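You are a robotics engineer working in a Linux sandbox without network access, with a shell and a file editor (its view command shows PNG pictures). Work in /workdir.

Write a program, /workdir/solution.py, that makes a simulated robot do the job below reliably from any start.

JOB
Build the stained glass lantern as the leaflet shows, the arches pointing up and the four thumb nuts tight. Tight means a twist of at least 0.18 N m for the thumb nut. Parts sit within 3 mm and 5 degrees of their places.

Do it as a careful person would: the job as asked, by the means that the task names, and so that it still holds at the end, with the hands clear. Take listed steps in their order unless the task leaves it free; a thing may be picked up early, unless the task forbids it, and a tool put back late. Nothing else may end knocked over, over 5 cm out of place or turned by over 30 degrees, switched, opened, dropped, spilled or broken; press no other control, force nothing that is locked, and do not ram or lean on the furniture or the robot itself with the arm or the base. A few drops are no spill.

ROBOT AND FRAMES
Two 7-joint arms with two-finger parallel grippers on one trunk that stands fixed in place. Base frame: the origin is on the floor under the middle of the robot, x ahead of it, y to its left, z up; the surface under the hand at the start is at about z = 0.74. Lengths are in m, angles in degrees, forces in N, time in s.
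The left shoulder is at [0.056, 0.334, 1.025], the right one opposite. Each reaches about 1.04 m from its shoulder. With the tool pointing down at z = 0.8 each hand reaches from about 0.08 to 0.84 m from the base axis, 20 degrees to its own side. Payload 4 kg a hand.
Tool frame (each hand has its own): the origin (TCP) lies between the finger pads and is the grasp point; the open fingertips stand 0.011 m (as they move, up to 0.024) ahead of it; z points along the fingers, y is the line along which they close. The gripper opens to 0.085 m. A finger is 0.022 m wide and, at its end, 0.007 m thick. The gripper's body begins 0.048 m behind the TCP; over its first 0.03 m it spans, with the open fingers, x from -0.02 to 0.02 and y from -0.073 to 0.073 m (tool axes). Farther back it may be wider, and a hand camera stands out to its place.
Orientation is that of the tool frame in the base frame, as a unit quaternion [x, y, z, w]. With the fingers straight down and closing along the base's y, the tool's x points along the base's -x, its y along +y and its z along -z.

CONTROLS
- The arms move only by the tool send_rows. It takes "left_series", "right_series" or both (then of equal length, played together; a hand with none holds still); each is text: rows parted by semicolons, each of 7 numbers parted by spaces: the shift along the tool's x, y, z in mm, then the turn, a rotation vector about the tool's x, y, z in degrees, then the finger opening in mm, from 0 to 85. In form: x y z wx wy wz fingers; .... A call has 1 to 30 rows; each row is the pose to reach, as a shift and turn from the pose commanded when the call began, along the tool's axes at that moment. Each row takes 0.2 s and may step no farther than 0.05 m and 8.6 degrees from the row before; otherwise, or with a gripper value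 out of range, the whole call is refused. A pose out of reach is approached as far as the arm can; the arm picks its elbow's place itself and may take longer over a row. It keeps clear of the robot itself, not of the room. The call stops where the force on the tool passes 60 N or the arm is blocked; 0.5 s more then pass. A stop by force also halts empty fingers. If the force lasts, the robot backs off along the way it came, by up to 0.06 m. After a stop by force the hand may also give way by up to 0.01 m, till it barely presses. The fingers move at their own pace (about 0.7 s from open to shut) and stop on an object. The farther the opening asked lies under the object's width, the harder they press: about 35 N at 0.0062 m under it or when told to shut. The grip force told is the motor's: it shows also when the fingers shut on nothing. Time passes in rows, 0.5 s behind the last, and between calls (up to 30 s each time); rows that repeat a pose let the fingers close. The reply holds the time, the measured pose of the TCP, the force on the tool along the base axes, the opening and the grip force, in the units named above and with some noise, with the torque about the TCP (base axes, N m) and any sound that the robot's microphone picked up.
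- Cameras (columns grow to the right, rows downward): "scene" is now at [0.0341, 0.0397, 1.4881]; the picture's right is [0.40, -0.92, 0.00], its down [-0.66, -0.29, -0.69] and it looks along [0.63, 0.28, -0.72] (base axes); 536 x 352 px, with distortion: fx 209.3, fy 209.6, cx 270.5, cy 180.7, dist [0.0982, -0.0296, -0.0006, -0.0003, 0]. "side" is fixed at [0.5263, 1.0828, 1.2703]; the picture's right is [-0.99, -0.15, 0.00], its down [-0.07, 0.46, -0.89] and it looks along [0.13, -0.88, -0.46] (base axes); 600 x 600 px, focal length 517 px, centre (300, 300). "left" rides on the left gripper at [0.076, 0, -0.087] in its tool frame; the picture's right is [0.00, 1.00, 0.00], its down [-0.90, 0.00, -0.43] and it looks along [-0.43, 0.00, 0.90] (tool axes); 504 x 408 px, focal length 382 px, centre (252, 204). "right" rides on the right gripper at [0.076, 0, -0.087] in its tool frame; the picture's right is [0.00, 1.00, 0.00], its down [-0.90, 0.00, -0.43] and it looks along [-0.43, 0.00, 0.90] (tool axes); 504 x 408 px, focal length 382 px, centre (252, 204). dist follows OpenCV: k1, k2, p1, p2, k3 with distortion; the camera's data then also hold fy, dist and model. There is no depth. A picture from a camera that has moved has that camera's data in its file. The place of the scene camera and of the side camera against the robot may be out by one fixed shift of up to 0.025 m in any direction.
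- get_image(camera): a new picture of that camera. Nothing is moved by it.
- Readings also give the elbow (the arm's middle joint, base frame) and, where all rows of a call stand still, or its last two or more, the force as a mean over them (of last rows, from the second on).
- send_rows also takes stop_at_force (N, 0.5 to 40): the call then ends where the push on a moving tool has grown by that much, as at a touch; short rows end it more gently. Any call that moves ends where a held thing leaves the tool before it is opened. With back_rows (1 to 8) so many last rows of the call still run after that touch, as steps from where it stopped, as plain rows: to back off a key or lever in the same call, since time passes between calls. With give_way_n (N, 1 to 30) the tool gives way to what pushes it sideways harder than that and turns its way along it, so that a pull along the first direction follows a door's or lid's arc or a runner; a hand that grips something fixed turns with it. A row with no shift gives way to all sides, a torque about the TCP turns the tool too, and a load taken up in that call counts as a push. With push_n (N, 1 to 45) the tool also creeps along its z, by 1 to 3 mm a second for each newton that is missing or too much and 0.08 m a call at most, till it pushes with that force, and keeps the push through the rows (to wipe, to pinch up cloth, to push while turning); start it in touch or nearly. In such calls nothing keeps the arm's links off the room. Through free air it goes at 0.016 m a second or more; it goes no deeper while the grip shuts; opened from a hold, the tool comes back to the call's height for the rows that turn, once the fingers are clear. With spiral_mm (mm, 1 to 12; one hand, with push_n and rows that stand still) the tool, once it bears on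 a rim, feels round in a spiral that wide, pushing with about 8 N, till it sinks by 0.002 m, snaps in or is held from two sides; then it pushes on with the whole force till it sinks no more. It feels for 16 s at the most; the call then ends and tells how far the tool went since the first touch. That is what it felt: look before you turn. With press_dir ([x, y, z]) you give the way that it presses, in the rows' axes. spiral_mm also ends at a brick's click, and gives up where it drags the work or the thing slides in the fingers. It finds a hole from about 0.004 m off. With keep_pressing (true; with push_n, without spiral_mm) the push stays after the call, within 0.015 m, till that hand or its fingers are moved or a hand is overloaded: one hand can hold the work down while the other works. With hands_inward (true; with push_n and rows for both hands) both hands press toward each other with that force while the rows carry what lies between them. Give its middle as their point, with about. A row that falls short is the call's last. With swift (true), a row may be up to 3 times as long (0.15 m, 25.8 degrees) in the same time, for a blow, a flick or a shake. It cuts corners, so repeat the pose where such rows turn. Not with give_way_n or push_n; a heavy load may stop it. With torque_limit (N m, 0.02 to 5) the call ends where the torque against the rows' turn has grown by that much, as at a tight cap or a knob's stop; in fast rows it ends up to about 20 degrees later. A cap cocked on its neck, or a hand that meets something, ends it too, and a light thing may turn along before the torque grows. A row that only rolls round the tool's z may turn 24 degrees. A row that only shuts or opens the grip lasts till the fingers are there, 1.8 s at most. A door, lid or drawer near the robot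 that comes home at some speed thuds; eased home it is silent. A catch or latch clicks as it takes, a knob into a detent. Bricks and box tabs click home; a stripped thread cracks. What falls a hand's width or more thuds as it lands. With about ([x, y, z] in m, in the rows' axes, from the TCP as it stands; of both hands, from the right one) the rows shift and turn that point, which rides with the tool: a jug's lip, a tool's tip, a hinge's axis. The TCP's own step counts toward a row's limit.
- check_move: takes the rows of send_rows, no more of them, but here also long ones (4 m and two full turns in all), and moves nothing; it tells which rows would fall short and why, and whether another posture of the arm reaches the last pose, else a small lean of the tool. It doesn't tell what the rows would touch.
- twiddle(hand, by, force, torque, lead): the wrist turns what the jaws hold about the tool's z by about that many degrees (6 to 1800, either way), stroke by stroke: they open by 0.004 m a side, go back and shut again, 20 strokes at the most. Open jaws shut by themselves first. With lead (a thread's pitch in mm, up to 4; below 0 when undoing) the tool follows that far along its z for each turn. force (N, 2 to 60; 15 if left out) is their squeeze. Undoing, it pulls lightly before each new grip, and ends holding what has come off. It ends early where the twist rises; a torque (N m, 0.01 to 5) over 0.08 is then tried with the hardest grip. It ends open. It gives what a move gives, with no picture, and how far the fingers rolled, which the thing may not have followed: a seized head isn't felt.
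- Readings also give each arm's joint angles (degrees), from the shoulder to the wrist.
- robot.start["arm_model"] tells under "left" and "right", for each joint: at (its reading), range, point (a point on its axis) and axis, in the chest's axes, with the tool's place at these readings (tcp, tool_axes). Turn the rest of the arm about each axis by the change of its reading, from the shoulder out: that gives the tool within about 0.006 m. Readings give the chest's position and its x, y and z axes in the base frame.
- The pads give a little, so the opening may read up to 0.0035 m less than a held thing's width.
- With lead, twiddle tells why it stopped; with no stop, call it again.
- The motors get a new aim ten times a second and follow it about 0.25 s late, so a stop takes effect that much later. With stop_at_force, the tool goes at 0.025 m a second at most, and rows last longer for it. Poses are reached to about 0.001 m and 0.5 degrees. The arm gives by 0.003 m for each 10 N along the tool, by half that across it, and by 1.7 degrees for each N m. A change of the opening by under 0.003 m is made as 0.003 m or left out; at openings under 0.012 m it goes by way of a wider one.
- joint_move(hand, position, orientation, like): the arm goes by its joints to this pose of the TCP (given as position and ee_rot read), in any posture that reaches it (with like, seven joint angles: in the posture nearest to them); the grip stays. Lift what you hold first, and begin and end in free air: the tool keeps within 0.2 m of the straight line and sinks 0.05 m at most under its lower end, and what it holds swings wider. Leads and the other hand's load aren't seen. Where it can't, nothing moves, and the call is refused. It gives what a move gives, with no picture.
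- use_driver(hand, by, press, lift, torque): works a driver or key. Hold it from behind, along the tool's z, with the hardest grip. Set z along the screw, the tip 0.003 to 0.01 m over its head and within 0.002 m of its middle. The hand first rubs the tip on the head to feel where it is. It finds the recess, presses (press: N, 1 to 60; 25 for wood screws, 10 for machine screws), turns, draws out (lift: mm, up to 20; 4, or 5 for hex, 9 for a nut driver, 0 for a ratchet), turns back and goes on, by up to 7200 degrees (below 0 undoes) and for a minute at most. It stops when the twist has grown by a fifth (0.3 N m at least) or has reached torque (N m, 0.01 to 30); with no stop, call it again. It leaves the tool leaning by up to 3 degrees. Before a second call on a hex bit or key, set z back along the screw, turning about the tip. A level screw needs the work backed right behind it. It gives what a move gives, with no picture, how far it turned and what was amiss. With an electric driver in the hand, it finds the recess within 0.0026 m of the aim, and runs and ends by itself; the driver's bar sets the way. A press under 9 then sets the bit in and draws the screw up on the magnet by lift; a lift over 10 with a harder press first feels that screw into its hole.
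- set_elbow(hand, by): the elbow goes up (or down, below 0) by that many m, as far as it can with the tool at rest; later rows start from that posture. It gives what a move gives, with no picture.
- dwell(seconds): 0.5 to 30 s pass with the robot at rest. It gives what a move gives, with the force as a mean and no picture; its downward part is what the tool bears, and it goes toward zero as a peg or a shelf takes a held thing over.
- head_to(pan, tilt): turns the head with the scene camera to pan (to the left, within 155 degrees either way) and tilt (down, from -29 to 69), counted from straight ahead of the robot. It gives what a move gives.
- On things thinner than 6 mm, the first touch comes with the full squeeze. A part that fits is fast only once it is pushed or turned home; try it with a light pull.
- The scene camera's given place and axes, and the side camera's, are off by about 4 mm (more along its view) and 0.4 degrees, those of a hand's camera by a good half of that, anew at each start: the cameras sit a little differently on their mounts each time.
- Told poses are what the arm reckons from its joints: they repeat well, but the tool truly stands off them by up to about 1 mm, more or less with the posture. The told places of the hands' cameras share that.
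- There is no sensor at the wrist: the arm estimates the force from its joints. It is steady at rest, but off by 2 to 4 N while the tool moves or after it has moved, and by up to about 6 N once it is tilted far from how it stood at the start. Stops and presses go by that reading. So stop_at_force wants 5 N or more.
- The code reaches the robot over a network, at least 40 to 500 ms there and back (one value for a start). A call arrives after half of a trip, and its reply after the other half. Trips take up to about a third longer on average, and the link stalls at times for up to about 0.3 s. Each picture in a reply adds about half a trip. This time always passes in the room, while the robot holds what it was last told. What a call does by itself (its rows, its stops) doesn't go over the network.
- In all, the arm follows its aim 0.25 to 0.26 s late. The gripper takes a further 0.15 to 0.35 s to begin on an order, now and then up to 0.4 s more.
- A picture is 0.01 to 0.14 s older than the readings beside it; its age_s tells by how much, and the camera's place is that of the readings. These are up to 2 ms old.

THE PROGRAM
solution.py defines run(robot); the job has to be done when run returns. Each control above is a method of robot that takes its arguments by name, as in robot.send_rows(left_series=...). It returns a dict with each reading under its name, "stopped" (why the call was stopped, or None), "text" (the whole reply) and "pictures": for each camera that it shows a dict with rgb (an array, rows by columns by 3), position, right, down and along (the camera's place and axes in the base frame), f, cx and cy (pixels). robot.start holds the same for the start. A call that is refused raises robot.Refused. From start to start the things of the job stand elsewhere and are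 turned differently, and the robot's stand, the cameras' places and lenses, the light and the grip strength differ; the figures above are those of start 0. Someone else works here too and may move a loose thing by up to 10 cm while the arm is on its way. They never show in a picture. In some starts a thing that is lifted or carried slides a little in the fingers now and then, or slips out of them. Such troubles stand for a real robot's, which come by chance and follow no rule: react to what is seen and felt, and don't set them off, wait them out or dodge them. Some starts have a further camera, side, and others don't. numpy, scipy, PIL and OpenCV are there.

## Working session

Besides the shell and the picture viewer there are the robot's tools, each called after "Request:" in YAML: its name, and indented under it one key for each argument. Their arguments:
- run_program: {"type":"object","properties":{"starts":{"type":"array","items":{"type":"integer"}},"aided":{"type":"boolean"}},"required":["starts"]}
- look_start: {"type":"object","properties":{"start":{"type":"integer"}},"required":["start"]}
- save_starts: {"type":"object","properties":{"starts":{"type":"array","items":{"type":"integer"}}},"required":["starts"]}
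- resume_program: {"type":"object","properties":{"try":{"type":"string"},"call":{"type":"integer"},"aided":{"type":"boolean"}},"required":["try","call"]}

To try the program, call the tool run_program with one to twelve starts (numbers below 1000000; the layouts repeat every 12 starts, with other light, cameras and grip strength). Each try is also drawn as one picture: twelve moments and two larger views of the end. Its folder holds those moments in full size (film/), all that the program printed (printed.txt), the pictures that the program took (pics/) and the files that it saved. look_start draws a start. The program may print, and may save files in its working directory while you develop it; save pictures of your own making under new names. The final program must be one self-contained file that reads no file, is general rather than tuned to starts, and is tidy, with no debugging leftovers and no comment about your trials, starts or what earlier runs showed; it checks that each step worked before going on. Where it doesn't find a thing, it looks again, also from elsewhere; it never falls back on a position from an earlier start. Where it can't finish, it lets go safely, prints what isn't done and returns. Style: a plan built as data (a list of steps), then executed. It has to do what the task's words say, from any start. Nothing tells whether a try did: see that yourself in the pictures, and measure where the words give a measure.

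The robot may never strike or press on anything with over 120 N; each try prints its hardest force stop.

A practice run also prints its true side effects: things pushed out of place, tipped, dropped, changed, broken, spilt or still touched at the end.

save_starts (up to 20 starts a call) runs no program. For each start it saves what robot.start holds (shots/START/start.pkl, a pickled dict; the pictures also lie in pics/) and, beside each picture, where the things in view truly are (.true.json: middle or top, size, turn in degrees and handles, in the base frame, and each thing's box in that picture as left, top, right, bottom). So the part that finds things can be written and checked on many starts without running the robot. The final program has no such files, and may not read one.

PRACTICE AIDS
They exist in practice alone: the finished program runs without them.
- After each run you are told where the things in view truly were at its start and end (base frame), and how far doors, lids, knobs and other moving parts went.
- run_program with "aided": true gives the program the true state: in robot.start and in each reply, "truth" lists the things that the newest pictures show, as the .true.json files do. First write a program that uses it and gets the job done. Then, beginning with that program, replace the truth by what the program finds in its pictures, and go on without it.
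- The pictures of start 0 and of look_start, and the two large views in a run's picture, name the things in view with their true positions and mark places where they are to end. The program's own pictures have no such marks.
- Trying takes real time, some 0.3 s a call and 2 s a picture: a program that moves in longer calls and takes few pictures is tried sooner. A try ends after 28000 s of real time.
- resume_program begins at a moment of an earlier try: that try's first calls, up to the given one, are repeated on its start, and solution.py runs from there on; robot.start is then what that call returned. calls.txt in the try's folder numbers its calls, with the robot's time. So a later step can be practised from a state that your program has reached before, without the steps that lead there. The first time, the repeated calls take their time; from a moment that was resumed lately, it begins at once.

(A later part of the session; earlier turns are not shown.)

```bash
cd /workdir && cat src/f_skills.py
```

```text
# ---------------------------------------------------------------- the work

SURVEY = [(480, 25, 0), (600, 33, 0), (720, 42, 0), (720, 42, 260), (600, 33, 260), (480, 25, 260)]
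TILTS = (0, 10, 20, 30, 40, 50)
BUILDING_REACH, PANE_REACH = 630.0, 705.0
NUT_TORQUE, THREAD_PITCH = 0.28, 1.0
SNUG = (2, 0.6, 2, 0.3, 2, 0.3)


class Builder:
    def __init__(self, robot):
        self.rig, self.bench = Rig(robot), Bench()
        self.parts = {}
        self.lost = []
        self.front_known = False

    @property
    def base(self):
        return self.bench.all_of(BASE)[0]

    def nearest_arm(self, place):
        return min(self.rig.arms, key=lambda arm: arm.distance(place))

    # ------------------------------------------------------------ getting about

    def survey(self):
        """Pictures of the whole table, from both hands at once."""
        views = []
        for x, tilt, sideways in SURVEY:
            goals = {arm: tool_pose((x, 260 * arm.side - 40 + sideways, 1090), 180, -tilt) for arm in self.rig.arms}
            if self.rig.play({arm: arm.route([goal, goal]) for arm, goal in goals.items()}):
                raise Trouble("an arm was stopped above the table")
            views += [arm.look() for arm in self.rig.arms]
        return views

    def park(self, arm):
        place = (400, 520 * arm.side, 1100)
        if norm(arm.aim[:3, 3] - place) > 20:
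            self.arch(arm, tool_pose(place, 180))

    def travel(self, arm, goal):
        self.park(self.rig.other(arm))
        self.arch(arm, goal)

    def arch(self, arm, goal):
        """Goes up, across and down, high enough to clear everything."""
        hand, obstacles = Hand(max(arm.gap, arm.opening), arm.load, arm.grip), self.bench.obstacles(arm.load)
        for height in np.arange(TABLE + 128, TABLE + 300, 10):
            ends = [arm.within_reach(shift(z=max(height - hand.lowest(pose), 0)) @ pose, 6) for pose in (arm.aim, goal)]
            if not any(hand.meets(pose, obstacles, 10) for pose in ends[:1] + arm.line(*ends, step=20)):
                break
        arm.go(*ends, goal)
        arm.check_load()

    def view_of(self, arm, place, roll=0.0, height=220.0, slant=0.35):
        """A slanting view of a place on the table; with no roll the camera looks back toward the robot."""
        yaw = arm.bearing(place) + 180 + roll
        self.travel(arm, arm.within_reach(tool_pose((*place[:2], TABLE + height), yaw) @ shift(x=slant * height - 20)))
        return arm.look()

    # ------------------------------------------------------------ getting ready

    def take_stock(self):
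        self.bench.take_stock(self.survey())
        self.bench.map_table()

    def study_rack(self):
        rack = self.bench.all_of(RACK)[0]
        arm = self.nearest_arm(rack.place)
        views = [self.view_of(arm, rack.place)]
        self.relocate(rack, views[0])
        views += [self.view_of(arm, rack.place, roll) for roll in (-135, 135)]
        if fit(rack, views, self.bench.pieces) < 0.6:
            raise Trouble("the pane rack has moved")
        self.bench.name_panes(views)

    def bring_base_within_reach(self):
        """Draws the base over the table, if it stands too far off for the hands to turn all its nuts."""
        base = self.base
        if self.nearest_arm(base.place).distance(base.place) < BUILDING_REACH:
            return
        paths = base.place[:2] + (SPOTS - base.place[:2])[:, None] * np.linspace(0.2, 1, 9)[:, None]
        loose = [thing for thing in self.bench.things if thing.kind in (NUT, CANDLE, ROOF, CROWN)]
        room, room_if_cleared = (self.bench.room_for(base, spared)(paths).min(1) for spared in ([], loose))
        beyond = np.min([arm.distance(SPOTS) for arm in self.rig.arms], axis=0) - (BUILDING_REACH - 12)
        cost = (np.linalg.norm(SPOTS - base.place[:2], axis=1) + 20 * np.maximum(beyond, 0)
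                + 5 * np.maximum(18 - room, 0) + 400 * (room < 7) + 1e6 * (room_if_cleared < 7))
        way = np.append(SPOTS[cost.argmin()] - base.place[:2], 0)
        swept = np.vstack([base.points(), base.points() + way])
        for thing in loose:
            if inside(thing.points(), [hull(swept)], 5):
                self.bring_nearer(thing, [swept])
        self.draw(base, way)

    def study_base(self, arm=None):
        """Looks at the base from all round, which shows the errors of the camera and where the plaque is."""
        arm = arm or self.nearest_arm(self.base.place)
        views = []
        for roll in (-130, -65, 0, 65, 130):
            views.append(self.view_of(arm, self.base.place, roll))
            self.relocate(self.base, views[-1])
        calibrate(arm, views, self.base, self.bench.pieces)
        self.front_known = self.front_known or self.bench.face_front(self.base, views)
        for roll in (-138, 138, -90, 90, 0):
            if not self.front_known:
                views.append(self.view_of(arm, self.base.place, roll, slant=1.0))
                self.front_known = self.bench.face_front(self.base, views)
        if not self.front_known:
            raise Trouble("the plaque on the base cannot be seen")

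    # ------------------------------------------------------------ finding things again

    def relocate(self, thing, view, least=0.55):
        """Finds the thing in a view. If it is gone, it is sought, and the step has to begin anew."""
        carrier = self.bench.carrier(thing)
        start = carrier.pose
        support = fit(carrier, [view], self.bench.pieces, (5, 5, 1.5, 0, 0, 5), widths=(12, 8, 5, 3, 2, 1.5))
        if support < least:
            carrier.move_to(start)
            self.lost.append(carrier)
            raise Trouble(f"the {thing.name} is not where it was")
        carrier.move_to(shift(z=start[2, 3] - carrier.place[2]) @ carrier.pose)
        if thing is not carrier:
            fit(thing, [view], self.bench.pieces, (1, 1, 0.3, 1.5, 1.5, 2), widths=(5, 3, 2, 1.5))

    def find_again(self, thing):
        """Seeks a thing round the place where it was last known to be, and then all over the table."""
        arm = next((arm for arm in self.rig.arms if arm.load), self.nearest_arm(thing.place))
        place = thing.place[:2].copy()
        views = [self.view_of(arm, place, roll, 330) for roll in (-100, 0, 100)]
        thing.move_to(standing(thing, TABLE))
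        if not (self.bench.seek(thing, Chart(views, place - 240, place + 240))
                or self.bench.seek(thing, Chart(self.survey(), *TABLE_AREA))):
            raise Trouble(f"the {thing.name} was not found")

    def recover(self):
        """After a trouble: frees the hands and finds what has gone astray."""
        for arm in self.rig.arms:
            arm.aim = arm.pose
            if arm.load and not arm.holds():
                if self.bench.carrier(arm.load) is arm.load:
                    arm.load.move_to(arm.pose @ inverse(arm.grip))
                    self.lost.append(arm.load)
                self.let_go(arm)
            elif not arm.load:
                self.withdraw(arm)
        while self.lost:
            self.find_again(self.lost[0])
            self.lost.pop(0)

    # ------------------------------------------------------------ taking and setting down

    def take(self, thing, hold):
        arm = hold.arm
        arm.opening = 85.0
        for distance in (130, 45):
            (self.travel if distance == 130 else Arm.creep)(arm, arm.within_reach(backed(hold.grasp(thing), distance), 5))
            self.relocate(thing, arm.look())
        arm.set_opening(open_width(hold.width))
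        arm.creep(backed(hold.grasp(thing), 42), hold.grasp(thing))
        arm.set_opening(0.0)
        x, _, z = moved(inverse(hold.grasp(thing)), arm.pose[:3, 3])
        arm.hold, arm.grip = hold, hold.grip @ shift(x, 0, z)
        if not arm.holds():
            arm.set_opening(open_width(hold.width))
            raise Trouble(f"the fingers missed the {thing.name}")
        arm.load = thing

    def lift(self, arm):
        self.bench.put(arm.load)
        arm.go(shift(*(arm.aim @ inverse(arm.grip))[:3, 2] * 20) @ arm.aim, step=8.0)
        arm.check_load()

    def see_load(self, arm, view):
        """Finds how the load sits in the fingers, where it may have slid or swung."""
        thing, others = arm.load, self.bench.pieces
        start = thing.pose
        support = fit(thing, [view], others, SNUG, view.tool, (8, 5, 3, 2, 1.5, 1.5))
        if support < 0.85:
            guesses = [(*-depth * view.tool[2, :3], across, along, 0)
                       for depth in range(0, 33, 8) for across in (0, -8, 8) for along in (0, -10, 10)]
            snug = thing.pose
            thing.pose = start
            if best_fit(thing, [view], others, guesses, spread=(5, 1, 10, 4, 6, 4), frame=view.tool,
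                        widths=(16, 10, 6, 3, 2, 1.5)) > support + 0.1:
                support = fit(thing, [view], others, SNUG, view.tool, (3, 2, 1.5))
            else:
                thing.pose = snug
        if support < 0.35:
            raise Trouble(f"it cannot be seen how the {thing.name} is held")
        arm.grip = inverse(thing.pose) @ view.tool
        return support

    def let_go(self, arm):
        arm.set_opening(open_width(arm.hold.width) - 6)
        arm.load = None
        self.withdraw(arm)

    def withdraw(self, arm):
        if arm.aim[2, 3] < TABLE + 260:
            arm.go(arm.within_reach(backed(arm.aim, 45), 5), step=10.0)
            arm.opening = 85.0
            arm.go(arm.within_reach(backed(arm.aim, 57), 5))
        arm.opening = 85.0

    def carry_to(self, thing, places, cost, allowed, spins=None):
        """Sets the thing down at the cheapest of the allowed places that an arm can take it to."""
        for index in np.argsort(np.where(allowed, cost, np.inf))[:np.count_nonzero(allowed)][:120:15]:
            seat = placed(*places[index], TABLE, swing_and_yaw(thing.pose)[1])
            hold = choose_hold(self.bench, self.rig.arms, thing, seat, 25, TILTS, spins or range(0, 360, 15))
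            if hold:
                break
        else:
            raise Trouble(f"the {thing.name} cannot be brought nearer")
        arm = hold.arm
        self.take(thing, hold)
        self.lift(arm)
        self.travel(arm, shift(z=22) @ seat @ hold.spin @ arm.grip)
        self.see_load(arm, arm.look())
        arm.creep(shift(z=7) @ seat @ hold.spin @ arm.grip)
        arm.lower(9)
        thing.move_to(seat @ hold.spin)
        self.let_go(arm)

    def draw(self, handle, way):
        """Grips the handle and draws it over the table, with whatever it stands in."""
        carrier = self.bench.carrier(handle)
        hold = choose_hold(self.bench, self.rig.arms, handle, shift(*way) @ handle.pose, 0, TILTS, (0,))
        if not hold:
            raise Trouble(f"the {carrier.name} is out of reach")
        arm = hold.arm
        self.take(handle, hold)
        try:
            arm.go(shift(*way) @ arm.aim, step=4.0, stop_at_force=35)
        finally:
            carrier.move_to(shift(*(arm.pose @ inverse(arm.grip))[:2, 3] - handle.place[:2]) @ carrier.pose)
            self.let_go(arm)

    def bring_nearer(self, thing, kept_free=()):
        if thing.kind is PANE:
            arm = self.nearest_arm(thing.place)
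            handle = min(self.bench.carrier(thing).riders, key=lambda rider: arm.distance(rider.place))
            length = np.clip(arm.distance(thing.place) - PANE_REACH, 10, 45)
            return self.draw(handle, turn(z=arm.bearing(thing.place))[:3, 0] * -length)
        room = self.bench.room_for(thing, kept_free=kept_free)(SPOTS)
        cost = np.linalg.norm(SPOTS - thing.place[:2], axis=1) + 3 * np.maximum(45 - room, 0)
        self.carry_to(thing, SPOTS, cost, (self.nearest_arm(self.base.place).distance(SPOTS) < 660) & (room > 25))

    # ------------------------------------------------------------ mounting

    def hold_for(self, thing, step):
        period = thing.kind.period or 15
        return choose_hold(self.bench, self.rig.arms, thing, self.base.pose @ step.seat, step.drop + 8,
                           (0,) if thing.kind is NUT else TILTS, range(0, 360, period))

    def fetch(self, step):
        """Lifts a part for this step, in a hold that will do for mounting it. Tells which arm has it."""
        spare = [piece for piece in self.bench.pieces if piece.name == step.part and piece not in self.base.riders]
        spare.sort(key=lambda piece: self.nearest_arm(self.base.place).distance(piece.place))
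        for thing in spare:
            hold = self.hold_for(thing, step)
            if hold:
                break
        else:
            thing = spare[0]
            self.bring_nearer(thing)
            hold = self.hold_for(thing, step)
        if not hold:
            raise Trouble(f"no arm can bring the {thing.name} to its place")
        if not hold.arm.calibrated:
            self.study_base(hold.arm)
        if thing.kind is CROWN:
            self.sight_rods(hold.arm, shift(z=step.drop + 22) @ step.seat @ hold.spin @ hold.grip)
        self.take(thing, hold)
        self.lift(hold.arm)
        return hold.arm

    def sight_rods(self, arm, tool):
        """The crown plate will hide the base, so the empty hand measures it first from the same place."""
        self.travel(arm, arm.within_reach(self.base.pose @ tool, 5))
        view = arm.look()
        self.relocate(self.base, view)
        self.see_base(view)

    def mount(self, step):
        arm = next((arm for arm in self.rig.arms if arm.load), None) or self.fetch(step)
        thing, seat = arm.load, step.seat @ arm.hold.spin
        self.insert(arm, seat, step.drop)
        if thing.kind is NUT:
            self.screw_on(arm)
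        self.let_go(arm)
        self.bench.put(thing, self.base)
        self.inspect(arm, thing, seat)

    def see_base(self, view):
        self.base.move_to(standing(self.base, TABLE))
        return fit(self.base, [view], self.bench.pieces, (2, 2, 0.7, 0, 0, 1), widths=(6, 3, 2, 1.5))

    def entry(self, view, kind, seat, height):
        """Where a part must be at this height above its seat; a pane goes by the grooves, for the posts have play."""
        goal = self.base.pose @ shift(z=height) @ seat
        if kind is not PANE:
            return goal
        grooves = []
        for side in (-1, 1):
            groove = moved(self.base.pose @ seat, (40 * side, 0, POST_TOP - PLATE_TOP))
            post = min(self.bench.all_of(POST), key=lambda post: norm(moved(post.pose, POST_LENGTH * UP) - groove))
            upright = self.base.pose @ placed(*moved(seat, (ROD_SPACING * side, 0, -POCKET_DEPTH)))
            post.move_to(upright)
            fit(post, [view], self.bench.pieces, (0.5, 0.5, 0.5, 0.1, 0.1, 3), upright @ shift(z=POST_LENGTH), (4, 3, 2, 1.5))
            grooves.append(moved(post.pose @ inverse(upright), groove))
        return placed(*np.mean(grooves, axis=0)[:2], goal[2, 3], heading(grooves[1] - grooves[0]))

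    def align(self, arm, seat, height, support):
        """Brings the load above its seat, till one picture shows both as they should be."""
        arm.creep(self.base.pose @ shift(z=height + 6) @ seat @ arm.grip)
        for attempt in range(6):
            view = arm.look()
            if fit(arm.load, [view], self.bench.pieces, (0,) * 6, widths=(1.5,)) < 0.7 * support:
                support = self.see_load(arm, view)
            if arm.load.kind is not CROWN:
                self.see_base(view)
            goal = self.entry(view, arm.load.kind, seat, height)
            error = inverse(arm.load.pose) @ goal
            square = norm(turn_of(error)[:2]) < 0.6 and abs(turn_of(error)[2]) < 0.4
            if square and norm(error[:2, 3]) < 0.3 + 0.08 * attempt and abs(error[2, 3]) < 1.2:
                return
            correction = shift(*goal[:3, 3] - arm.load.place) if square else goal @ inverse(arm.load.pose)
            arm.go(shift(z=5) @ correction @ arm.aim, correction @ arm.aim, step=6.0, free=False)

    def insert(self, arm, seat, drop):
        above = max(drop + 22, ROD_TOP + 15 - seat[2, 3])
        beside = shift(*seat[:2, 3] * (1.3 if arm.load.kind in (POST, PANE) else 0), above) @ seat
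        self.travel(arm, arm.within_reach(self.base.pose @ beside @ arm.grip, 5))
        view = arm.look()
        support = self.see_load(arm, view)
        if arm.load.kind is not CROWN:
            self.relocate(self.base, view, 0.3)
        arm.go(*[arm.within_reach(self.base.pose @ pose @ arm.grip, 5) for pose in (beside, shift(z=above) @ seat)], step=20.0)
        self.align(arm, seat, drop + 3, support)
        start, left = arm.aim, (inverse(self.base.pose @ seat) @ arm.load.pose)[2, 3]
        left -= arm.lower(min(11, left + 1))
        if left > drop - (1.5 if arm.load.kind is NUT else 4):
            arm.go(start, step=5.0)
            raise Trouble(f"the {arm.load.name} does not go in")
        for force in (12, 18, 24):
            if left > 1 and arm.load.kind is not NUT:
                left -= arm.lower(left + 1, step=4.0, force=force)

    def screw_on(self, arm):
        for _ in range(6):
            stopped = self.rig.call("twiddle", hand=arm.name, by=1800, force=15, torque=NUT_TORQUE, lead=THREAD_PITCH)
            arm.aim = arm.pose
            if stopped:
                break

    def inspect(self, arm, thing, seat):
        view = arm.look()
        thing.move_to(self.base.pose @ seat)
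        self.see_base(view)
        support = fit(thing, [view], self.bench.pieces, (1.5, 1.5, 2, 1, 1, 2), widths=(8, 5, 3, 2, 1.5))
        error = inverse(self.base.pose @ seat) @ thing.pose
        thing.move_to(self.base.pose @ seat)
        return support, error
```

```bash
cd /workdir && cat src/g_plan.py dev/hook.py build.sh dev/sub.py dev/mock.py dev/lib.py dev/ov.py; ls dev; ls
```

```text
# ---------------------------------------------------------------- the plan

@dataclass(frozen=True, eq=False)
class Step:
    """A part goes to its seat on the base, straight down; it meets its guides when it is drop above the seat."""
    part: str
    seat: np.ndarray
    drop: float


POST_FOOT = PLATE_TOP - POCKET_DEPTH
POST_TOP = POST_FOOT + POST_LENGTH
CROWN_TOP = POST_TOP + CROWN_THICKNESS

PLAN = [
    Step("candle", shift(z=PLATE_TOP), 9),
    *[Step("post", shift(x, y, POST_FOOT), ROD_TOP - POST_FOOT) for x, y in CORNERS],
    Step("green pane", placed(0, ROD_SPACING, PLATE_TOP, 0), POST_TOP - PLATE_TOP),
    Step("yellow pane", placed(-ROD_SPACING, 0, PLATE_TOP, 90), POST_TOP - PLATE_TOP),
    Step("red pane", placed(ROD_SPACING, 0, PLATE_TOP, 90), POST_TOP - PLATE_TOP),
    Step("blue pane", placed(0, -ROD_SPACING, PLATE_TOP, 0), POST_TOP - PLATE_TOP),
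    Step("crown plate", shift(z=POST_TOP), ROD_TOP - POST_TOP),
    *[Step("thumb nut", shift(x, y, CROWN_TOP), ROD_TOP - CROWN_TOP) for x, y in CORNERS],
    Step("roof", shift(z=POST_TOP + COLLAR_TOP - 8), 8),
]


TRIES = 7


def attempt(builder, action, *arguments):
    """Does one step, anew after each trouble. Tells whether it was done."""
    for tried in range(TRIES):
        try:
            if tried:
                builder.recover()
            action(builder, *arguments)
            return True
        except Trouble as trouble:
            print(f"Trouble: {trouble}")
            if "was not found" in str(trouble):
                break
    return False


def run(robot):
    builder = Builder(robot)
    steps = [(Builder.take_stock,), (Builder.bring_base_within_reach,), (Builder.study_base,), (Builder.study_rack,)]
    for step in steps + [(Builder.mount, step) for step in PLAN]:
        if not attempt(builder, *step):
            print("Not done")
            break
    for arm in builder.rig.arms:
        builder.park(arm)


# ======== dev hooks
QUICK=True
import pickle as _pk, time as _tm, traceback as _tb, os as _os, builtins as _bi
np.set_printoptions(precision=2, suppress=True, linewidth=200)
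_LOG=[]; _SH=[]; _ST={'n':0,'call':0,'b':None}
def log(*a):
    _LOG.append(' '.join(str(x) for x in a))
def _six(p): return np.r_[p[:3,3],turn_of(p)]
def _xy(p):
    s,y=swing_and_yaw(p); return np.r_[p[:3,3],s[:2],y]
def _overlay(v,things,others,name):
    sc=2; im=cv2.resize((255*(v.rgb[:,:,::-1]/255)**0.8).astype(np.uint8),None,fx=sc,fy=sc,interpolation=cv2.INTER_CUBIC)
    for t in things:
        for u in (v.pixels(v.edges_of(t,others)[:,:3])+.5)*sc-.5: cv2.circle(im,(int(round(u[0])),int(round(u[1]))),1,(0,255,0),-1)
    cv2.imwrite(name,im,[1,88])
_vi=View.__init__
def _view_init(s,pic,arm):
    _vi(s,pic,arm); s.n=len(_SH)
    b=_ST['b']
    _SH.append(dict(pic={**pic,'rgb':cv2.imencode('.jpg',pic['rgb'],[1,97,cv2.IMWRITE_JPEG_SAMPLING_FACTOR,cv2.IMWRITE_JPEG_SAMPLING_FACTOR_444])[1]},h=arm.name,tag='',r={k:v for k,v in arm.rig.reading.items() if k not in('pictures','text','truth')},
        mount=arm.mount_error.copy(),mount0=arm.mount,grip=arm.grip,cal=arm.calibrated,things=[(p.kind.name,p.name,s.tool@inverse(arm.grip) if p is arm.load else p.pose.copy(),p is arm.load) for p in b.bench.pieces],fits=[]))
View.__init__=_view_init
_fit=fit
def fit(thing,views,others,spread=ON_TABLE,frame=None,*a,**k):
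    p0=thing.pose.copy(); s=_fit(thing,views,others,spread,frame,*a,**k)
    if not _ST.get('quiet'):
        F=shift(*p0[:3,3]) if frame is None else frame
        log('   fit v%d'%views[0].n,thing.name,'%.2f'%s,'n',len(views[0].edges_of(thing,others)),'d',_six(inverse(F)@thing.pose@inverse(p0)@F),'at',_xy(thing.pose))
        _SH[views[0].n]['fits'].append((thing.name,[(p.kind.name,p.pose.copy()) for p in thing.pieces]))
    return s
def _wrap(cls,name,show=None,quiet=False):
    f=getattr(cls,name)
    def g(s,*a,**k):
        if quiet: _ST['quiet']=True
        if show is None: log('*',name,*[x.name if hasattr(x,'name') else x.part if hasattr(x,'part') else '' for x in a],'| call',_ST['call'],'t',s.rig.reading['time'] if hasattr(s,'rig') else '')
        try: r=f(s,*a,**k)
        except Trouble as e:
            if not getattr(e,'seen',0): e.seen=1; log('!! TROUBLE in',name,':',e,'| call',_ST['call'])
            raise
        finally:
            if quiet: _ST['quiet']=False
        if show: log('  ',name,show(s,r,*a,**k))
        return r
    setattr(cls,name,g)
for _n in ('mount','carry_to','study_base','survey','draw','sight_rods','recover','find_again'):
    if hasattr(Builder,_n): _wrap(Builder,_n)
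_wrap(Bench,'seek',lambda s,r,t,*a,**k:(t.name,r,_xy(t.pose)),quiet=True)
_wrap(Bench,'name_panes',lambda s,r,*a:([(p.name,p.place[:2].round()) for p in s.all_of(PANE)],np.sort(r,1)[:,-2:].T if r is not None else ''))
_wrap(Bench,'face_front',lambda s,r,b,*a:(r,s.brass,_xy(b.pose)))
_wrap(Arm,'lower',lambda s,r,d,*a,**k:('%.1f went %.2f'%(d,r),'F',s.force,(s.rig.reading['stopped'] or '')[:90]))
_wrap(Builder,'take',lambda s,r,t,h:(h.arm.name,'tilt %.0f roll %.0f spare %.0f gap %.1f'%(lean_of(h.arm.pose@DOWNWARD),h.arm.roll(h.arm.pose),h.arm.spare_reach(h.arm.pose),h.arm.gap),h.arm.force,h.arm.reading('joint angles')))
_wrap(Builder,'align',lambda s,r,a,t,h,*x,**k:(_six(inverse(s.base.pose@shift(z=h)@t)@a.load.pose),'spare %.0f'%a.spare_reach(a.pose),a.force))
_wrap(Builder,'inspect',lambda s,r,a,t,seat,*x:(t.name,_six(r[1])))
_bf=best_fit
def best_fit(thing,views,*a,**k):
    p0=thing.pose; _q=_ST.get('quiet'); _ST['quiet']=True; r=_bf(thing,views,*a,**k); _ST['quiet']=_q
    F=k.get('frame'); F=shift(*p0[:3,3]) if F is None else F
    if not _q: log('   best v%d'%views[0].n,thing.name,'%.2f'%r,'d',_six(inverse(F)@thing.pose@inverse(p0)@F))
    return r
_cal=calibrate
def calibrate(*a):
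    c=_cal(*a); log('   calib',c[6:12] if c is not None else _six(a[0].mount_error),'per view',np.abs(c[12:]).reshape(-1,3).max(0) if c is not None else ''); return c
_call=Rig.call
_KEYS={'time','stopped','text','pictures','truth','fingers rolled','strokes'}
def _rcall(s,control,**k):
    if control=='twiddle' and QUICK: k['by']=140
    r=_call(s,control,**k); R=s.reading
    if control=='twiddle': log('   >> twiddle',r,R.get('fingers rolled'),R[k['hand']+'_position'],'t',R['time'])
    elif r and k.get('stop_at_force') not in (7,): log('   >>',control,r[:110],'| t',R['time'],'call',_ST['call'],[(a.pose[:3,3].round(),a.gap) for a in s.arms])
    elif k.get('stop_at_force')==35: log('   drag',[(a.force,a.gap) for a in s.arms])
    new=[x for x in R if x not in _KEYS and not x.startswith(('left','right','chest','head','stopped in'))]
    if new: log('   ~~',{x:R[x] for x in new},'call',_ST['call'])
    if control=='twiddle' and QUICK: return 'quick'
    return r
Rig.call=_rcall
def _state(b):
    P=b.bench.pieces; ix=lambda t:P.index(t) if t in P else None
    arms=[dict({k:v for k,v in vars(a).items() if k not in('rig','load','hold')},load=ix(a.load),hold=a.hold and {k:v for k,v in vars(a.hold).items() if k!='arm'}) for a in b.rig.arms]
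    return _pk.dumps(dict(pieces=[(p.kind.name,p.name,p.pose,[ix(r) for r in p.riders]) for p in P],things=[ix(t) for t in b.bench.things],arms=arms,lost=[ix(t) for t in b.lost],
        bare=np.packbits(b.bench.bare) if hasattr(b.bench,'bare') else None,reading={k:v for k,v in b.rig.reading.items() if k not in('pictures','truth')},step=_ST.get('step'),front=b.front_known))
_STATES={}
_att=attempt
def attempt(b,*a):
    _ST['step']=_ST.get('step',-1)+1; _STATES[_ST['call']]=_state(b); return _att(b,*a)
_rec=Builder.recover
def _recover(b):
    _STATES[_ST['call']]=_state(b); return _rec(b)
Builder.recover=_recover
_bi_init=Builder.__init__
def _binit(s,*a): _ST['b']=s; _bi_init(s,*a)
Builder.__init__=_binit
class _Proxy:
    def __init__(s,r): s._r=r
    def __getattr__(s,n):
        f=getattr(s._r,n)
        if n in('start','Refused'): return f
        def g(**k):
            _ST['call']+=1; return f(**k)
        return g
_run=run
def run(robot):
    t0=_tm.process_time()
    try: _run(_Proxy(robot))
    except BaseException:
        log(_tb.format_exc()[-1200:]); print(_tb.format_exc()[-300:])
    log('cpu',round(_tm.process_time()-t0),'calls',_ST['call'],'pics',len(_SH))
    open('log.txt','w').write('\n'.join(_LOG)+'\n'); _pk.dump(_SH,open('shots.pkl','wb')); _pk.dump(_STATES,open('states.pkl','wb'))
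#!/bin/sh
cd /workdir
if [ "$1" = final ]; then cat src/*.py > solution.py; else cat src/*.py dev/hook.py > solution.py; fi
python3 -c "import ast;ast.parse(open('solution.py').read())" && wc -l solution.py
def sub(f,a,b):
    f='/workdir/'+f; s=open(f).read(); assert s.count(a)==1,(f,s.count(a),a); open(f,'w').write(s.replace(a,b))
def between(f,a,b,new):
    f='/workdir/'+f; s=open(f).read(); i=s.index(a); j=s.index(b,i) if b else len(s); open(f,'w').write(s[:i]+new+s[j:])
# offline: whole control flow on a kinematic stand-in (no vision)
exec(open('/workdir/dev/plan.py').read().split("if __name__")[0])
class Mock(FR):
    def __init__(s,n):
        FR.__init__(s,n); s.r=dict(s.start); s.P={}; s.t=0; s.calls=0; s.minz=1e9; s.hook=None
        for h in('left','right'):
            s.P[h]=shift(*np.array(s.r[h+'_position'])*1000); s.P[h][:3,:3]=Rotation.from_quat(s.r[h+'_ee_rot']).as_matrix()
        s.roll={h:None for h in s.P}
    def reply(s,stopped=None):
        for h,P in s.P.items(): s.r[h+'_position']=P[:3,3]/1000; s.r[h+'_ee_rot']=Rotation.from_matrix(P[:3,:3]).as_quat()
        for a in s.b.rig.arms: s.r[a.name+'_joint angles']=[0]*6+[-a.roll_sign*a.roll(s.P[a.name])]
        s.r['stopped']=stopped; s.r['time']=s.t; s.calls+=1; return dict(s.r)
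    def send_rows(s,stop_at_force=None,**k):
        dur=0
        for a in s.b.rig.arms:
            h=a.name
            if h+'_series' not in k: continue
            rows=np.array([[float(x) for x in r.split()] for r in k[h+'_series'].split(';')]); assert len(rows)<=30
            last=np.eye(4); d=0
            for r in rows:
                T=shift(*r[:3])@turn(*r[3:6]); st=norm(T[:3,3]-last[:3,3])
                assert st<=50 and norm(turn_of(inverse(last)@T))<=8.6,('step',st,turn_of(inverse(last)@T)); last=T
                d+=max(.2,st/25 if stop_at_force else 0)
                if a.spare_reach(s.P[h]@T)<0: print('   OUT OF REACH',h,(s.P[h]@T)[:3,3])
            s.P[h]=s.P[h]@last; dur=max(dur,d)
            s.r[h+'_finger_gap']=(rows[-1,6] if rows[-1,6]>0 else s.width)/1000
        s.t+=dur+.8
        return s.reply(s.hook and s.hook(s))
    def twiddle(s,**k): s.t+=12; return s.reply('torque')
    def get_image(s,camera):
        a=[a for a in s.b.rig.arms if a.name==camera][0]; C=shift(*a.offset)@s.P[camera]@a.mount; s.t+=.4
        return {'pictures':{camera:dict(rgb=np.full((408,504,3),128,np.uint8),position=C[:3,3]/1000,right=C[:3,0],down=C[:3,1],along=C[:3,2],f=382,cx=252,cy=204)}}
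def fit(*a,**k): return 1.0
def calibrate(arm,*a): arm.calibrated=True
Bench.face_front=Bench.name_panes=lambda *a:True
_take=Builder.take
def take(s,t,h): s.rig.robot.width=h.width; print(t.name[:6]+':%s%.0f'%(h.arm.name[0],lean_of(h.grasp(t)@DOWNWARD)),end=' '); return _take(s,t,h)
Builder.take=take
B0=Builder
def mock(n,prepare=None):
    global Builder
    Builder=B0; w=world(n); m=Mock(n); b=B0(m); b.bench=w.bench; m.b=b
    if prepare: prepare(b,m)
    B0.take_stock=lambda s:s.survey()
    class Make:
        def __call__(s,r): return b
        def __getattr__(s,n): return getattr(B0,n)
    Builder=Make(); t0=time.time(); print(n,end=' '); run(m); Builder=B0; print('| t %.0f calls %d cpu %.0f'%(m.t,m.calls,time.time()-t0),flush=True)
if __name__=='__main__':
    for n in sys.argv[1:]: mock(int(n))
import sys,glob,pickle,time; sys.path.insert(0,'/workdir/dev'); sys.path.insert(0,'/workdir')
exec(''.join(open(f).read() for f in sorted(glob.glob('/workdir/src/*.py'))))
from sh import load, mont
from tr import truth
np.set_printoptions(precision=2,suppress=True,linewidth=170)
class FakeArm:
    def __init__(s,name): s.name=name; s.mount_error=np.eye(4); s.calibrated=False; s.load=None
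def views_of(S,arms=None):
    arms=arms or {h:FakeArm(h) for h in('left','right')}; out=[]
    for s in S:
        h=s['h'];r=s['r'];a=arms[h]
        a.pose=shift(*np.array(r[h+'_position'])*1000);a.pose[:3,:3]=Rotation.from_quat(r[h+'_ee_rot']).as_matrix();a.gap=r[h+'_finger_gap']*1000
        a.mount=s.get('mount0') if 'mount0' in s else shift(76,0,-87)@turn(-19.97,-19.97,88.37)
        if a.load: a.grip=inverse(a.load.pose)@camera_pose(s['pic'])@inverse(a.mount)
        out.append(View(s['pic'],a))
    return out
def overlay(v,things,others=None,scale=2,crop=True,gamma=0.8):
    im=cv2.resize((255*(v.rgb[:,:,::-1]/255)**gamma).astype(np.uint8),None,fx=scale,fy=scale,interpolation=cv2.INTER_CUBIC)
    U=[]
    for t in things:
        uv=(v.pixels(v.edges_of(t,others or things)[:,:3])+.5)*scale-.5; U.append(uv)
        for u in uv: im[min(int(round(u[1])),im.shape[0]-1),min(int(round(u[0])),im.shape[1]-1)]=(0,255,0); cv2.circle(im,(int(round(u[0])),int(round(u[1]))),1 if scale>1.5 else 0,(0,255,0),-1)
    U=np.vstack(U)
    if crop and len(U):
        lo=np.maximum(U.min(0)-25,0).astype(int); hi=(U.max(0)+25).astype(int); im=im[lo[1]:hi[1],lo[0]:hi[0]]
    return im
def xyyaw(p): return np.r_[p[:3,3],swing_and_yaw(p)[1],swing_and_yaw(p)[0][:2]]
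def bias(views,t,others=()):
    A=[];B=[];W=[]
    for i,v in enumerate(views):
        e=v.edges_of(t,others);o,c,g=v.measure(e,1.5);ok=(c>0.07)&(abs(o)<1)
        A.append((o*v.polarity)[ok]);B.append(o[ok])
    A=np.hstack(A);B=np.hstack(B);return round(float(np.median(A)),3),round(float(np.median(abs(B))),3),len(A)
# python3 dev/ov.py RUN v1 v2 ... : overlays of the fits made in these views
exec(open('/workdir/dev/lib.py').read())
KINDS={k.name:k for k in list(globals().values()) if isinstance(k,Kind)}
def shots(run):
    S=pickle.load(open(sorted(glob.glob(f'/workdir/runs/{run}*/shots.pkl'),key=len)[0],'rb'))
    return S
def getview(s):
    if s['pic']['rgb'].ndim<3: s['pic']['rgb']=cv2.imdecode(s['pic']['rgb'],1)
    a=FakeArm(s['h']); a.mount_error=s['mount']; a.calibrated=s['cal']
    T=[Thing(KINDS[k],p,n) for k,n,p,l in s['things']]
    a.load=next((t for t,x in zip(T,s['things']) if x[3]),None)
    return views_of([s],{s['h']:a})[0],T
def fitted(s):
    v,T=getview(s); out=[]
    for name,pcs in s['fits']:
        for k,p in pcs:
            t=min([t for t in T if t.kind.name==k],key=lambda t:norm(t.place-p[:3,3]),default=None)
            if t is None: t=Thing(KINDS[k],p); T.append(t)
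            t.pose=p
            if t not in out: out.append(t)
    if v.load: v.load_solids=v.load.solids(1)
    return v,T,out
if __name__=='__main__':
    import argparse
    a=argparse.ArgumentParser();a.add_argument('run');a.add_argument('i',nargs='*',type=int);a.add_argument('-c',type=int,default=3);a.add_argument('-s',type=float,default=1.2);a.add_argument('-n',action='store_true');a.add_argument('--crop',type=int,nargs=4)
    a=a.parse_args();S=shots(a.run);ims=[]
    for i in a.i:
        v,T,out=fitted(S[i])
        im=overlay(v,out,T,a.s,False) if out and not a.n else cv2.resize((255*(v.rgb[:,:,::-1]/255)**.8).astype(np.uint8),None,fx=a.s,fy=a.s,interpolation=cv2.INTER_CUBIC)
        if a.crop: c=(np.array(a.crop)*a.s).astype(int); im=im[c[1]:c[3],c[0]:c[2]].copy()
        cv2.putText(im,str(i),(3,14),0,0.5,(0,255,255),1); ims.append(im)
    mont(ims,min(a.c,len(ims)),'/workdir/v/m.png')
g1.py
g2.py
geo.py
hook.py
lib.py
mock.py
mont.py
mot0.py
mot1.py
ov.py
plan.py
sh.py
slides.py
sub.py
t_crown.py
t_fine.py
t_lathe.py
t_lay.py
t_nut.py
t_slide.py
t_survey.py
tr_ctx.sh
build.sh
dev
pics
runs
shots
solution.py
src
src_013
start0
tr.py
v
```

```bash
cd /workdir && cat dev/t_slide.py dev/slides.py dev/plan.py tr.py; ls runs | tail -15; df -h . | tail -1
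```

```text
exec(open('/workdir/dev/ov.py').read().split("if __name__")[0])
ims=[]
for run,i in (('013_start43',81),('013_start36',91),('013_start36',163),('012_start10',55),('013_start46',41),('013_start47',44)):
    S=shots(run); v,T=getview(S[i]); t=v.load; p0=t.pose.copy(); R=[]; t0=time.time()
    for z,rx,ry in itertools.product((0,6,12,18),(-8,0,8),(-8,0,8)):
        t.pose=p0
        s=fit(t,[v],T,(4,1,8,6,6,4),v.tool,(16,10,6,3,2,1.5),(0,0,z,rx,ry,0))
        d=inverse(v.tool)@t.pose@inverse(p0)@v.tool
        R.append((s,np.r_[d[:3,3],turn_of(d)],(z,rx,ry),t.pose))
    R.sort(key=lambda r:-r[0]); print(run,i,t.name,'%.1fs'%(time.time()-t0),'hits',sum(r[0]>R[0][0]-0.08 for r in R))
    for r in R[:3]: print('   %.2f'%r[0],r[1],r[2])
    t.pose=R[0][3]; ims.append(overlay(v,[t],T,1.1,False))
mont(ims,3,'/workdir/v/m.png')
import re,glob,sys
for f in sorted(glob.glob(f'/workdir/runs/{sys.argv[1]}*/log.txt')):
    L=open(f).read().split('\n'); out=[]
    for i,l in enumerate(L):
        if l.startswith('   take') and i+2<len(L):
            g=re.match(r'   fit v(\d+) (\D+) (\d\.\d+) n (\d+) d \[(.*?)\]',L[i+1]); b=re.match(r'   best v(\d+) (\D+) (\d\.\d+) d \[(.*?)\]',L[i+2])
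            if g:
                s=f"{g[2][:3]}{g[3][1:]}"
                if b and float(b[3])>float(g[3])+0.1: s+=f"[v{b[1]} {b[3]} {[round(float(x)) for x in b[4].split()]}]"
                out.append(s)
            elif 'left the tool' in L[i+1]: out.append('DROP')
    print(f.split('/')[-2][-2:],' '.join(out))
# offline: planner on the 12 layouts
exec(open('/workdir/dev/lib.py').read())
class FR:
    class Refused(Exception): pass
    def __init__(s,n): s.start=pickle.load(open(f'/workdir/shots/{n}/start.pkl','rb'))
def world(n):
    b=Builder(FR(n)); S=pickle.load(open(f'/workdir/runs/009_start{n}/shots.pkl','rb'))
    try:
        th,bare=pickle.load(open(f'/tmp/w{n}.pkl','rb')); K={k.name:k for k,_ in KIT}
        for k,p in th: t=new_thing(K[k]); t.move_to(p); b.bench.things.append(t)
        b.bench.chart=Chart([],*TABLE_AREA); b.bench.bare=bare
    except FileNotFoundError:
        b.bench.take_stock(views_of(S)); b.bench.map_table()
        pickle.dump(([(t.kind.name,t.pose) for t in b.bench.things],b.bench.bare),open(f'/tmp/w{n}.pkl','wb'))
    T=truth(n)
    for p in b.bench.all_of(PANE): p.name=min([t for t in T if 'pane' in t['name']],key=lambda t:norm(np.array(t['centre'][:2])*1000-p.place[:2]))['name']
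    tb=[t for t in T if 'base' in t['name']][0]; b.base.pose=placed(*b.base.place,tb['yaw'])
    for a in b.rig.arms: a.calibrated=True
    return b
if __name__=='__main__':
  for n in range(12):
    b=world(n); L=b.rig.arms[0]; out=[]
    def carry(thing,places,cost,allowed,spins=None):
        for index in np.argsort(np.where(allowed, cost, np.inf))[:np.count_nonzero(allowed)][:120:15]:
            seat = placed(*places[index], TABLE, swing_and_yaw(thing.pose)[1])
            hold = choose_hold(b.bench, b.rig.arms, thing, seat, 25, TILTS, spins or range(0, 360, 15))
            if hold: out.append('[carry %s %s %s t%.0f]'%(thing.name,(seat[:2,3]-thing.place[:2]).round(),hold.arm.name[0],lean_of(hold.grip@DOWNWARD))); thing.move_to(seat); return
        out.append('[CANNOT carry %s]'%thing.name)
    b.carry_to=carry
    b.bring_base_within_reach()
    for step in PLAN:
        t=b.part_for(step); h=b.hold_for(t,step)
        if not h and t.kind not in(PANE,POST): b.bring_nearer(t); h=b.hold_for(t,step)
        out.append(t.name[:4]+':'+('%s%.0f'%(h.arm.name[0],lean_of(h.grip@DOWNWARD)) if h else 'NONE(%.0f)'%L.distance(t.place)))
        b.bench.put(t,b.base); t.move_to(b.base.pose@step.seat)
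    print(n,'base',b.base.place[:2].round(),'rack',xyyaw(b.bench.all_of(RACK)[0].pose)[[0,1,3]].round(),' '.join(out),flush=True)
import json,glob,pickle,sys
def truth(s):
    T=[]
    for f in sorted(glob.glob(f'/workdir/shots/{s}/pics/*.true.json')):
        for t in json.load(open(f))['things']:
            if not any(u['name']==t['name'] and u['centre']==t['centre'] for u in T): T.append(t)
    return T
if __name__=='__main__':
  for s in sys.argv[1:]:
    d=pickle.load(open(f'shots/{s}/start.pkl','rb'))
    print('--',s,d['left_position'],d['left_ee_rot'],d['right_position'],d['right_ee_rot'],d['chest position'],d['head pan, tilt'])
    for t in sorted(truth(s),key=lambda t:t['name']):
        print('  ',t['name'],t['centre'],t['size'],t['yaw'],t['tilt'],t['foot_top_z'],{k:v for k,v in t.items() if k not in('name','centre','size','yaw','tilt','foot_top_z','box')} or '')
013_start45
013_start46
013_start47
014_start48
014_start49
014_start50
014_start51
014_start52
014_start53
014_start54
014_start55
014_start56
014_start57
014_start58
014_start59
/dev/vda        252G  3.3G   78G   4% /
```

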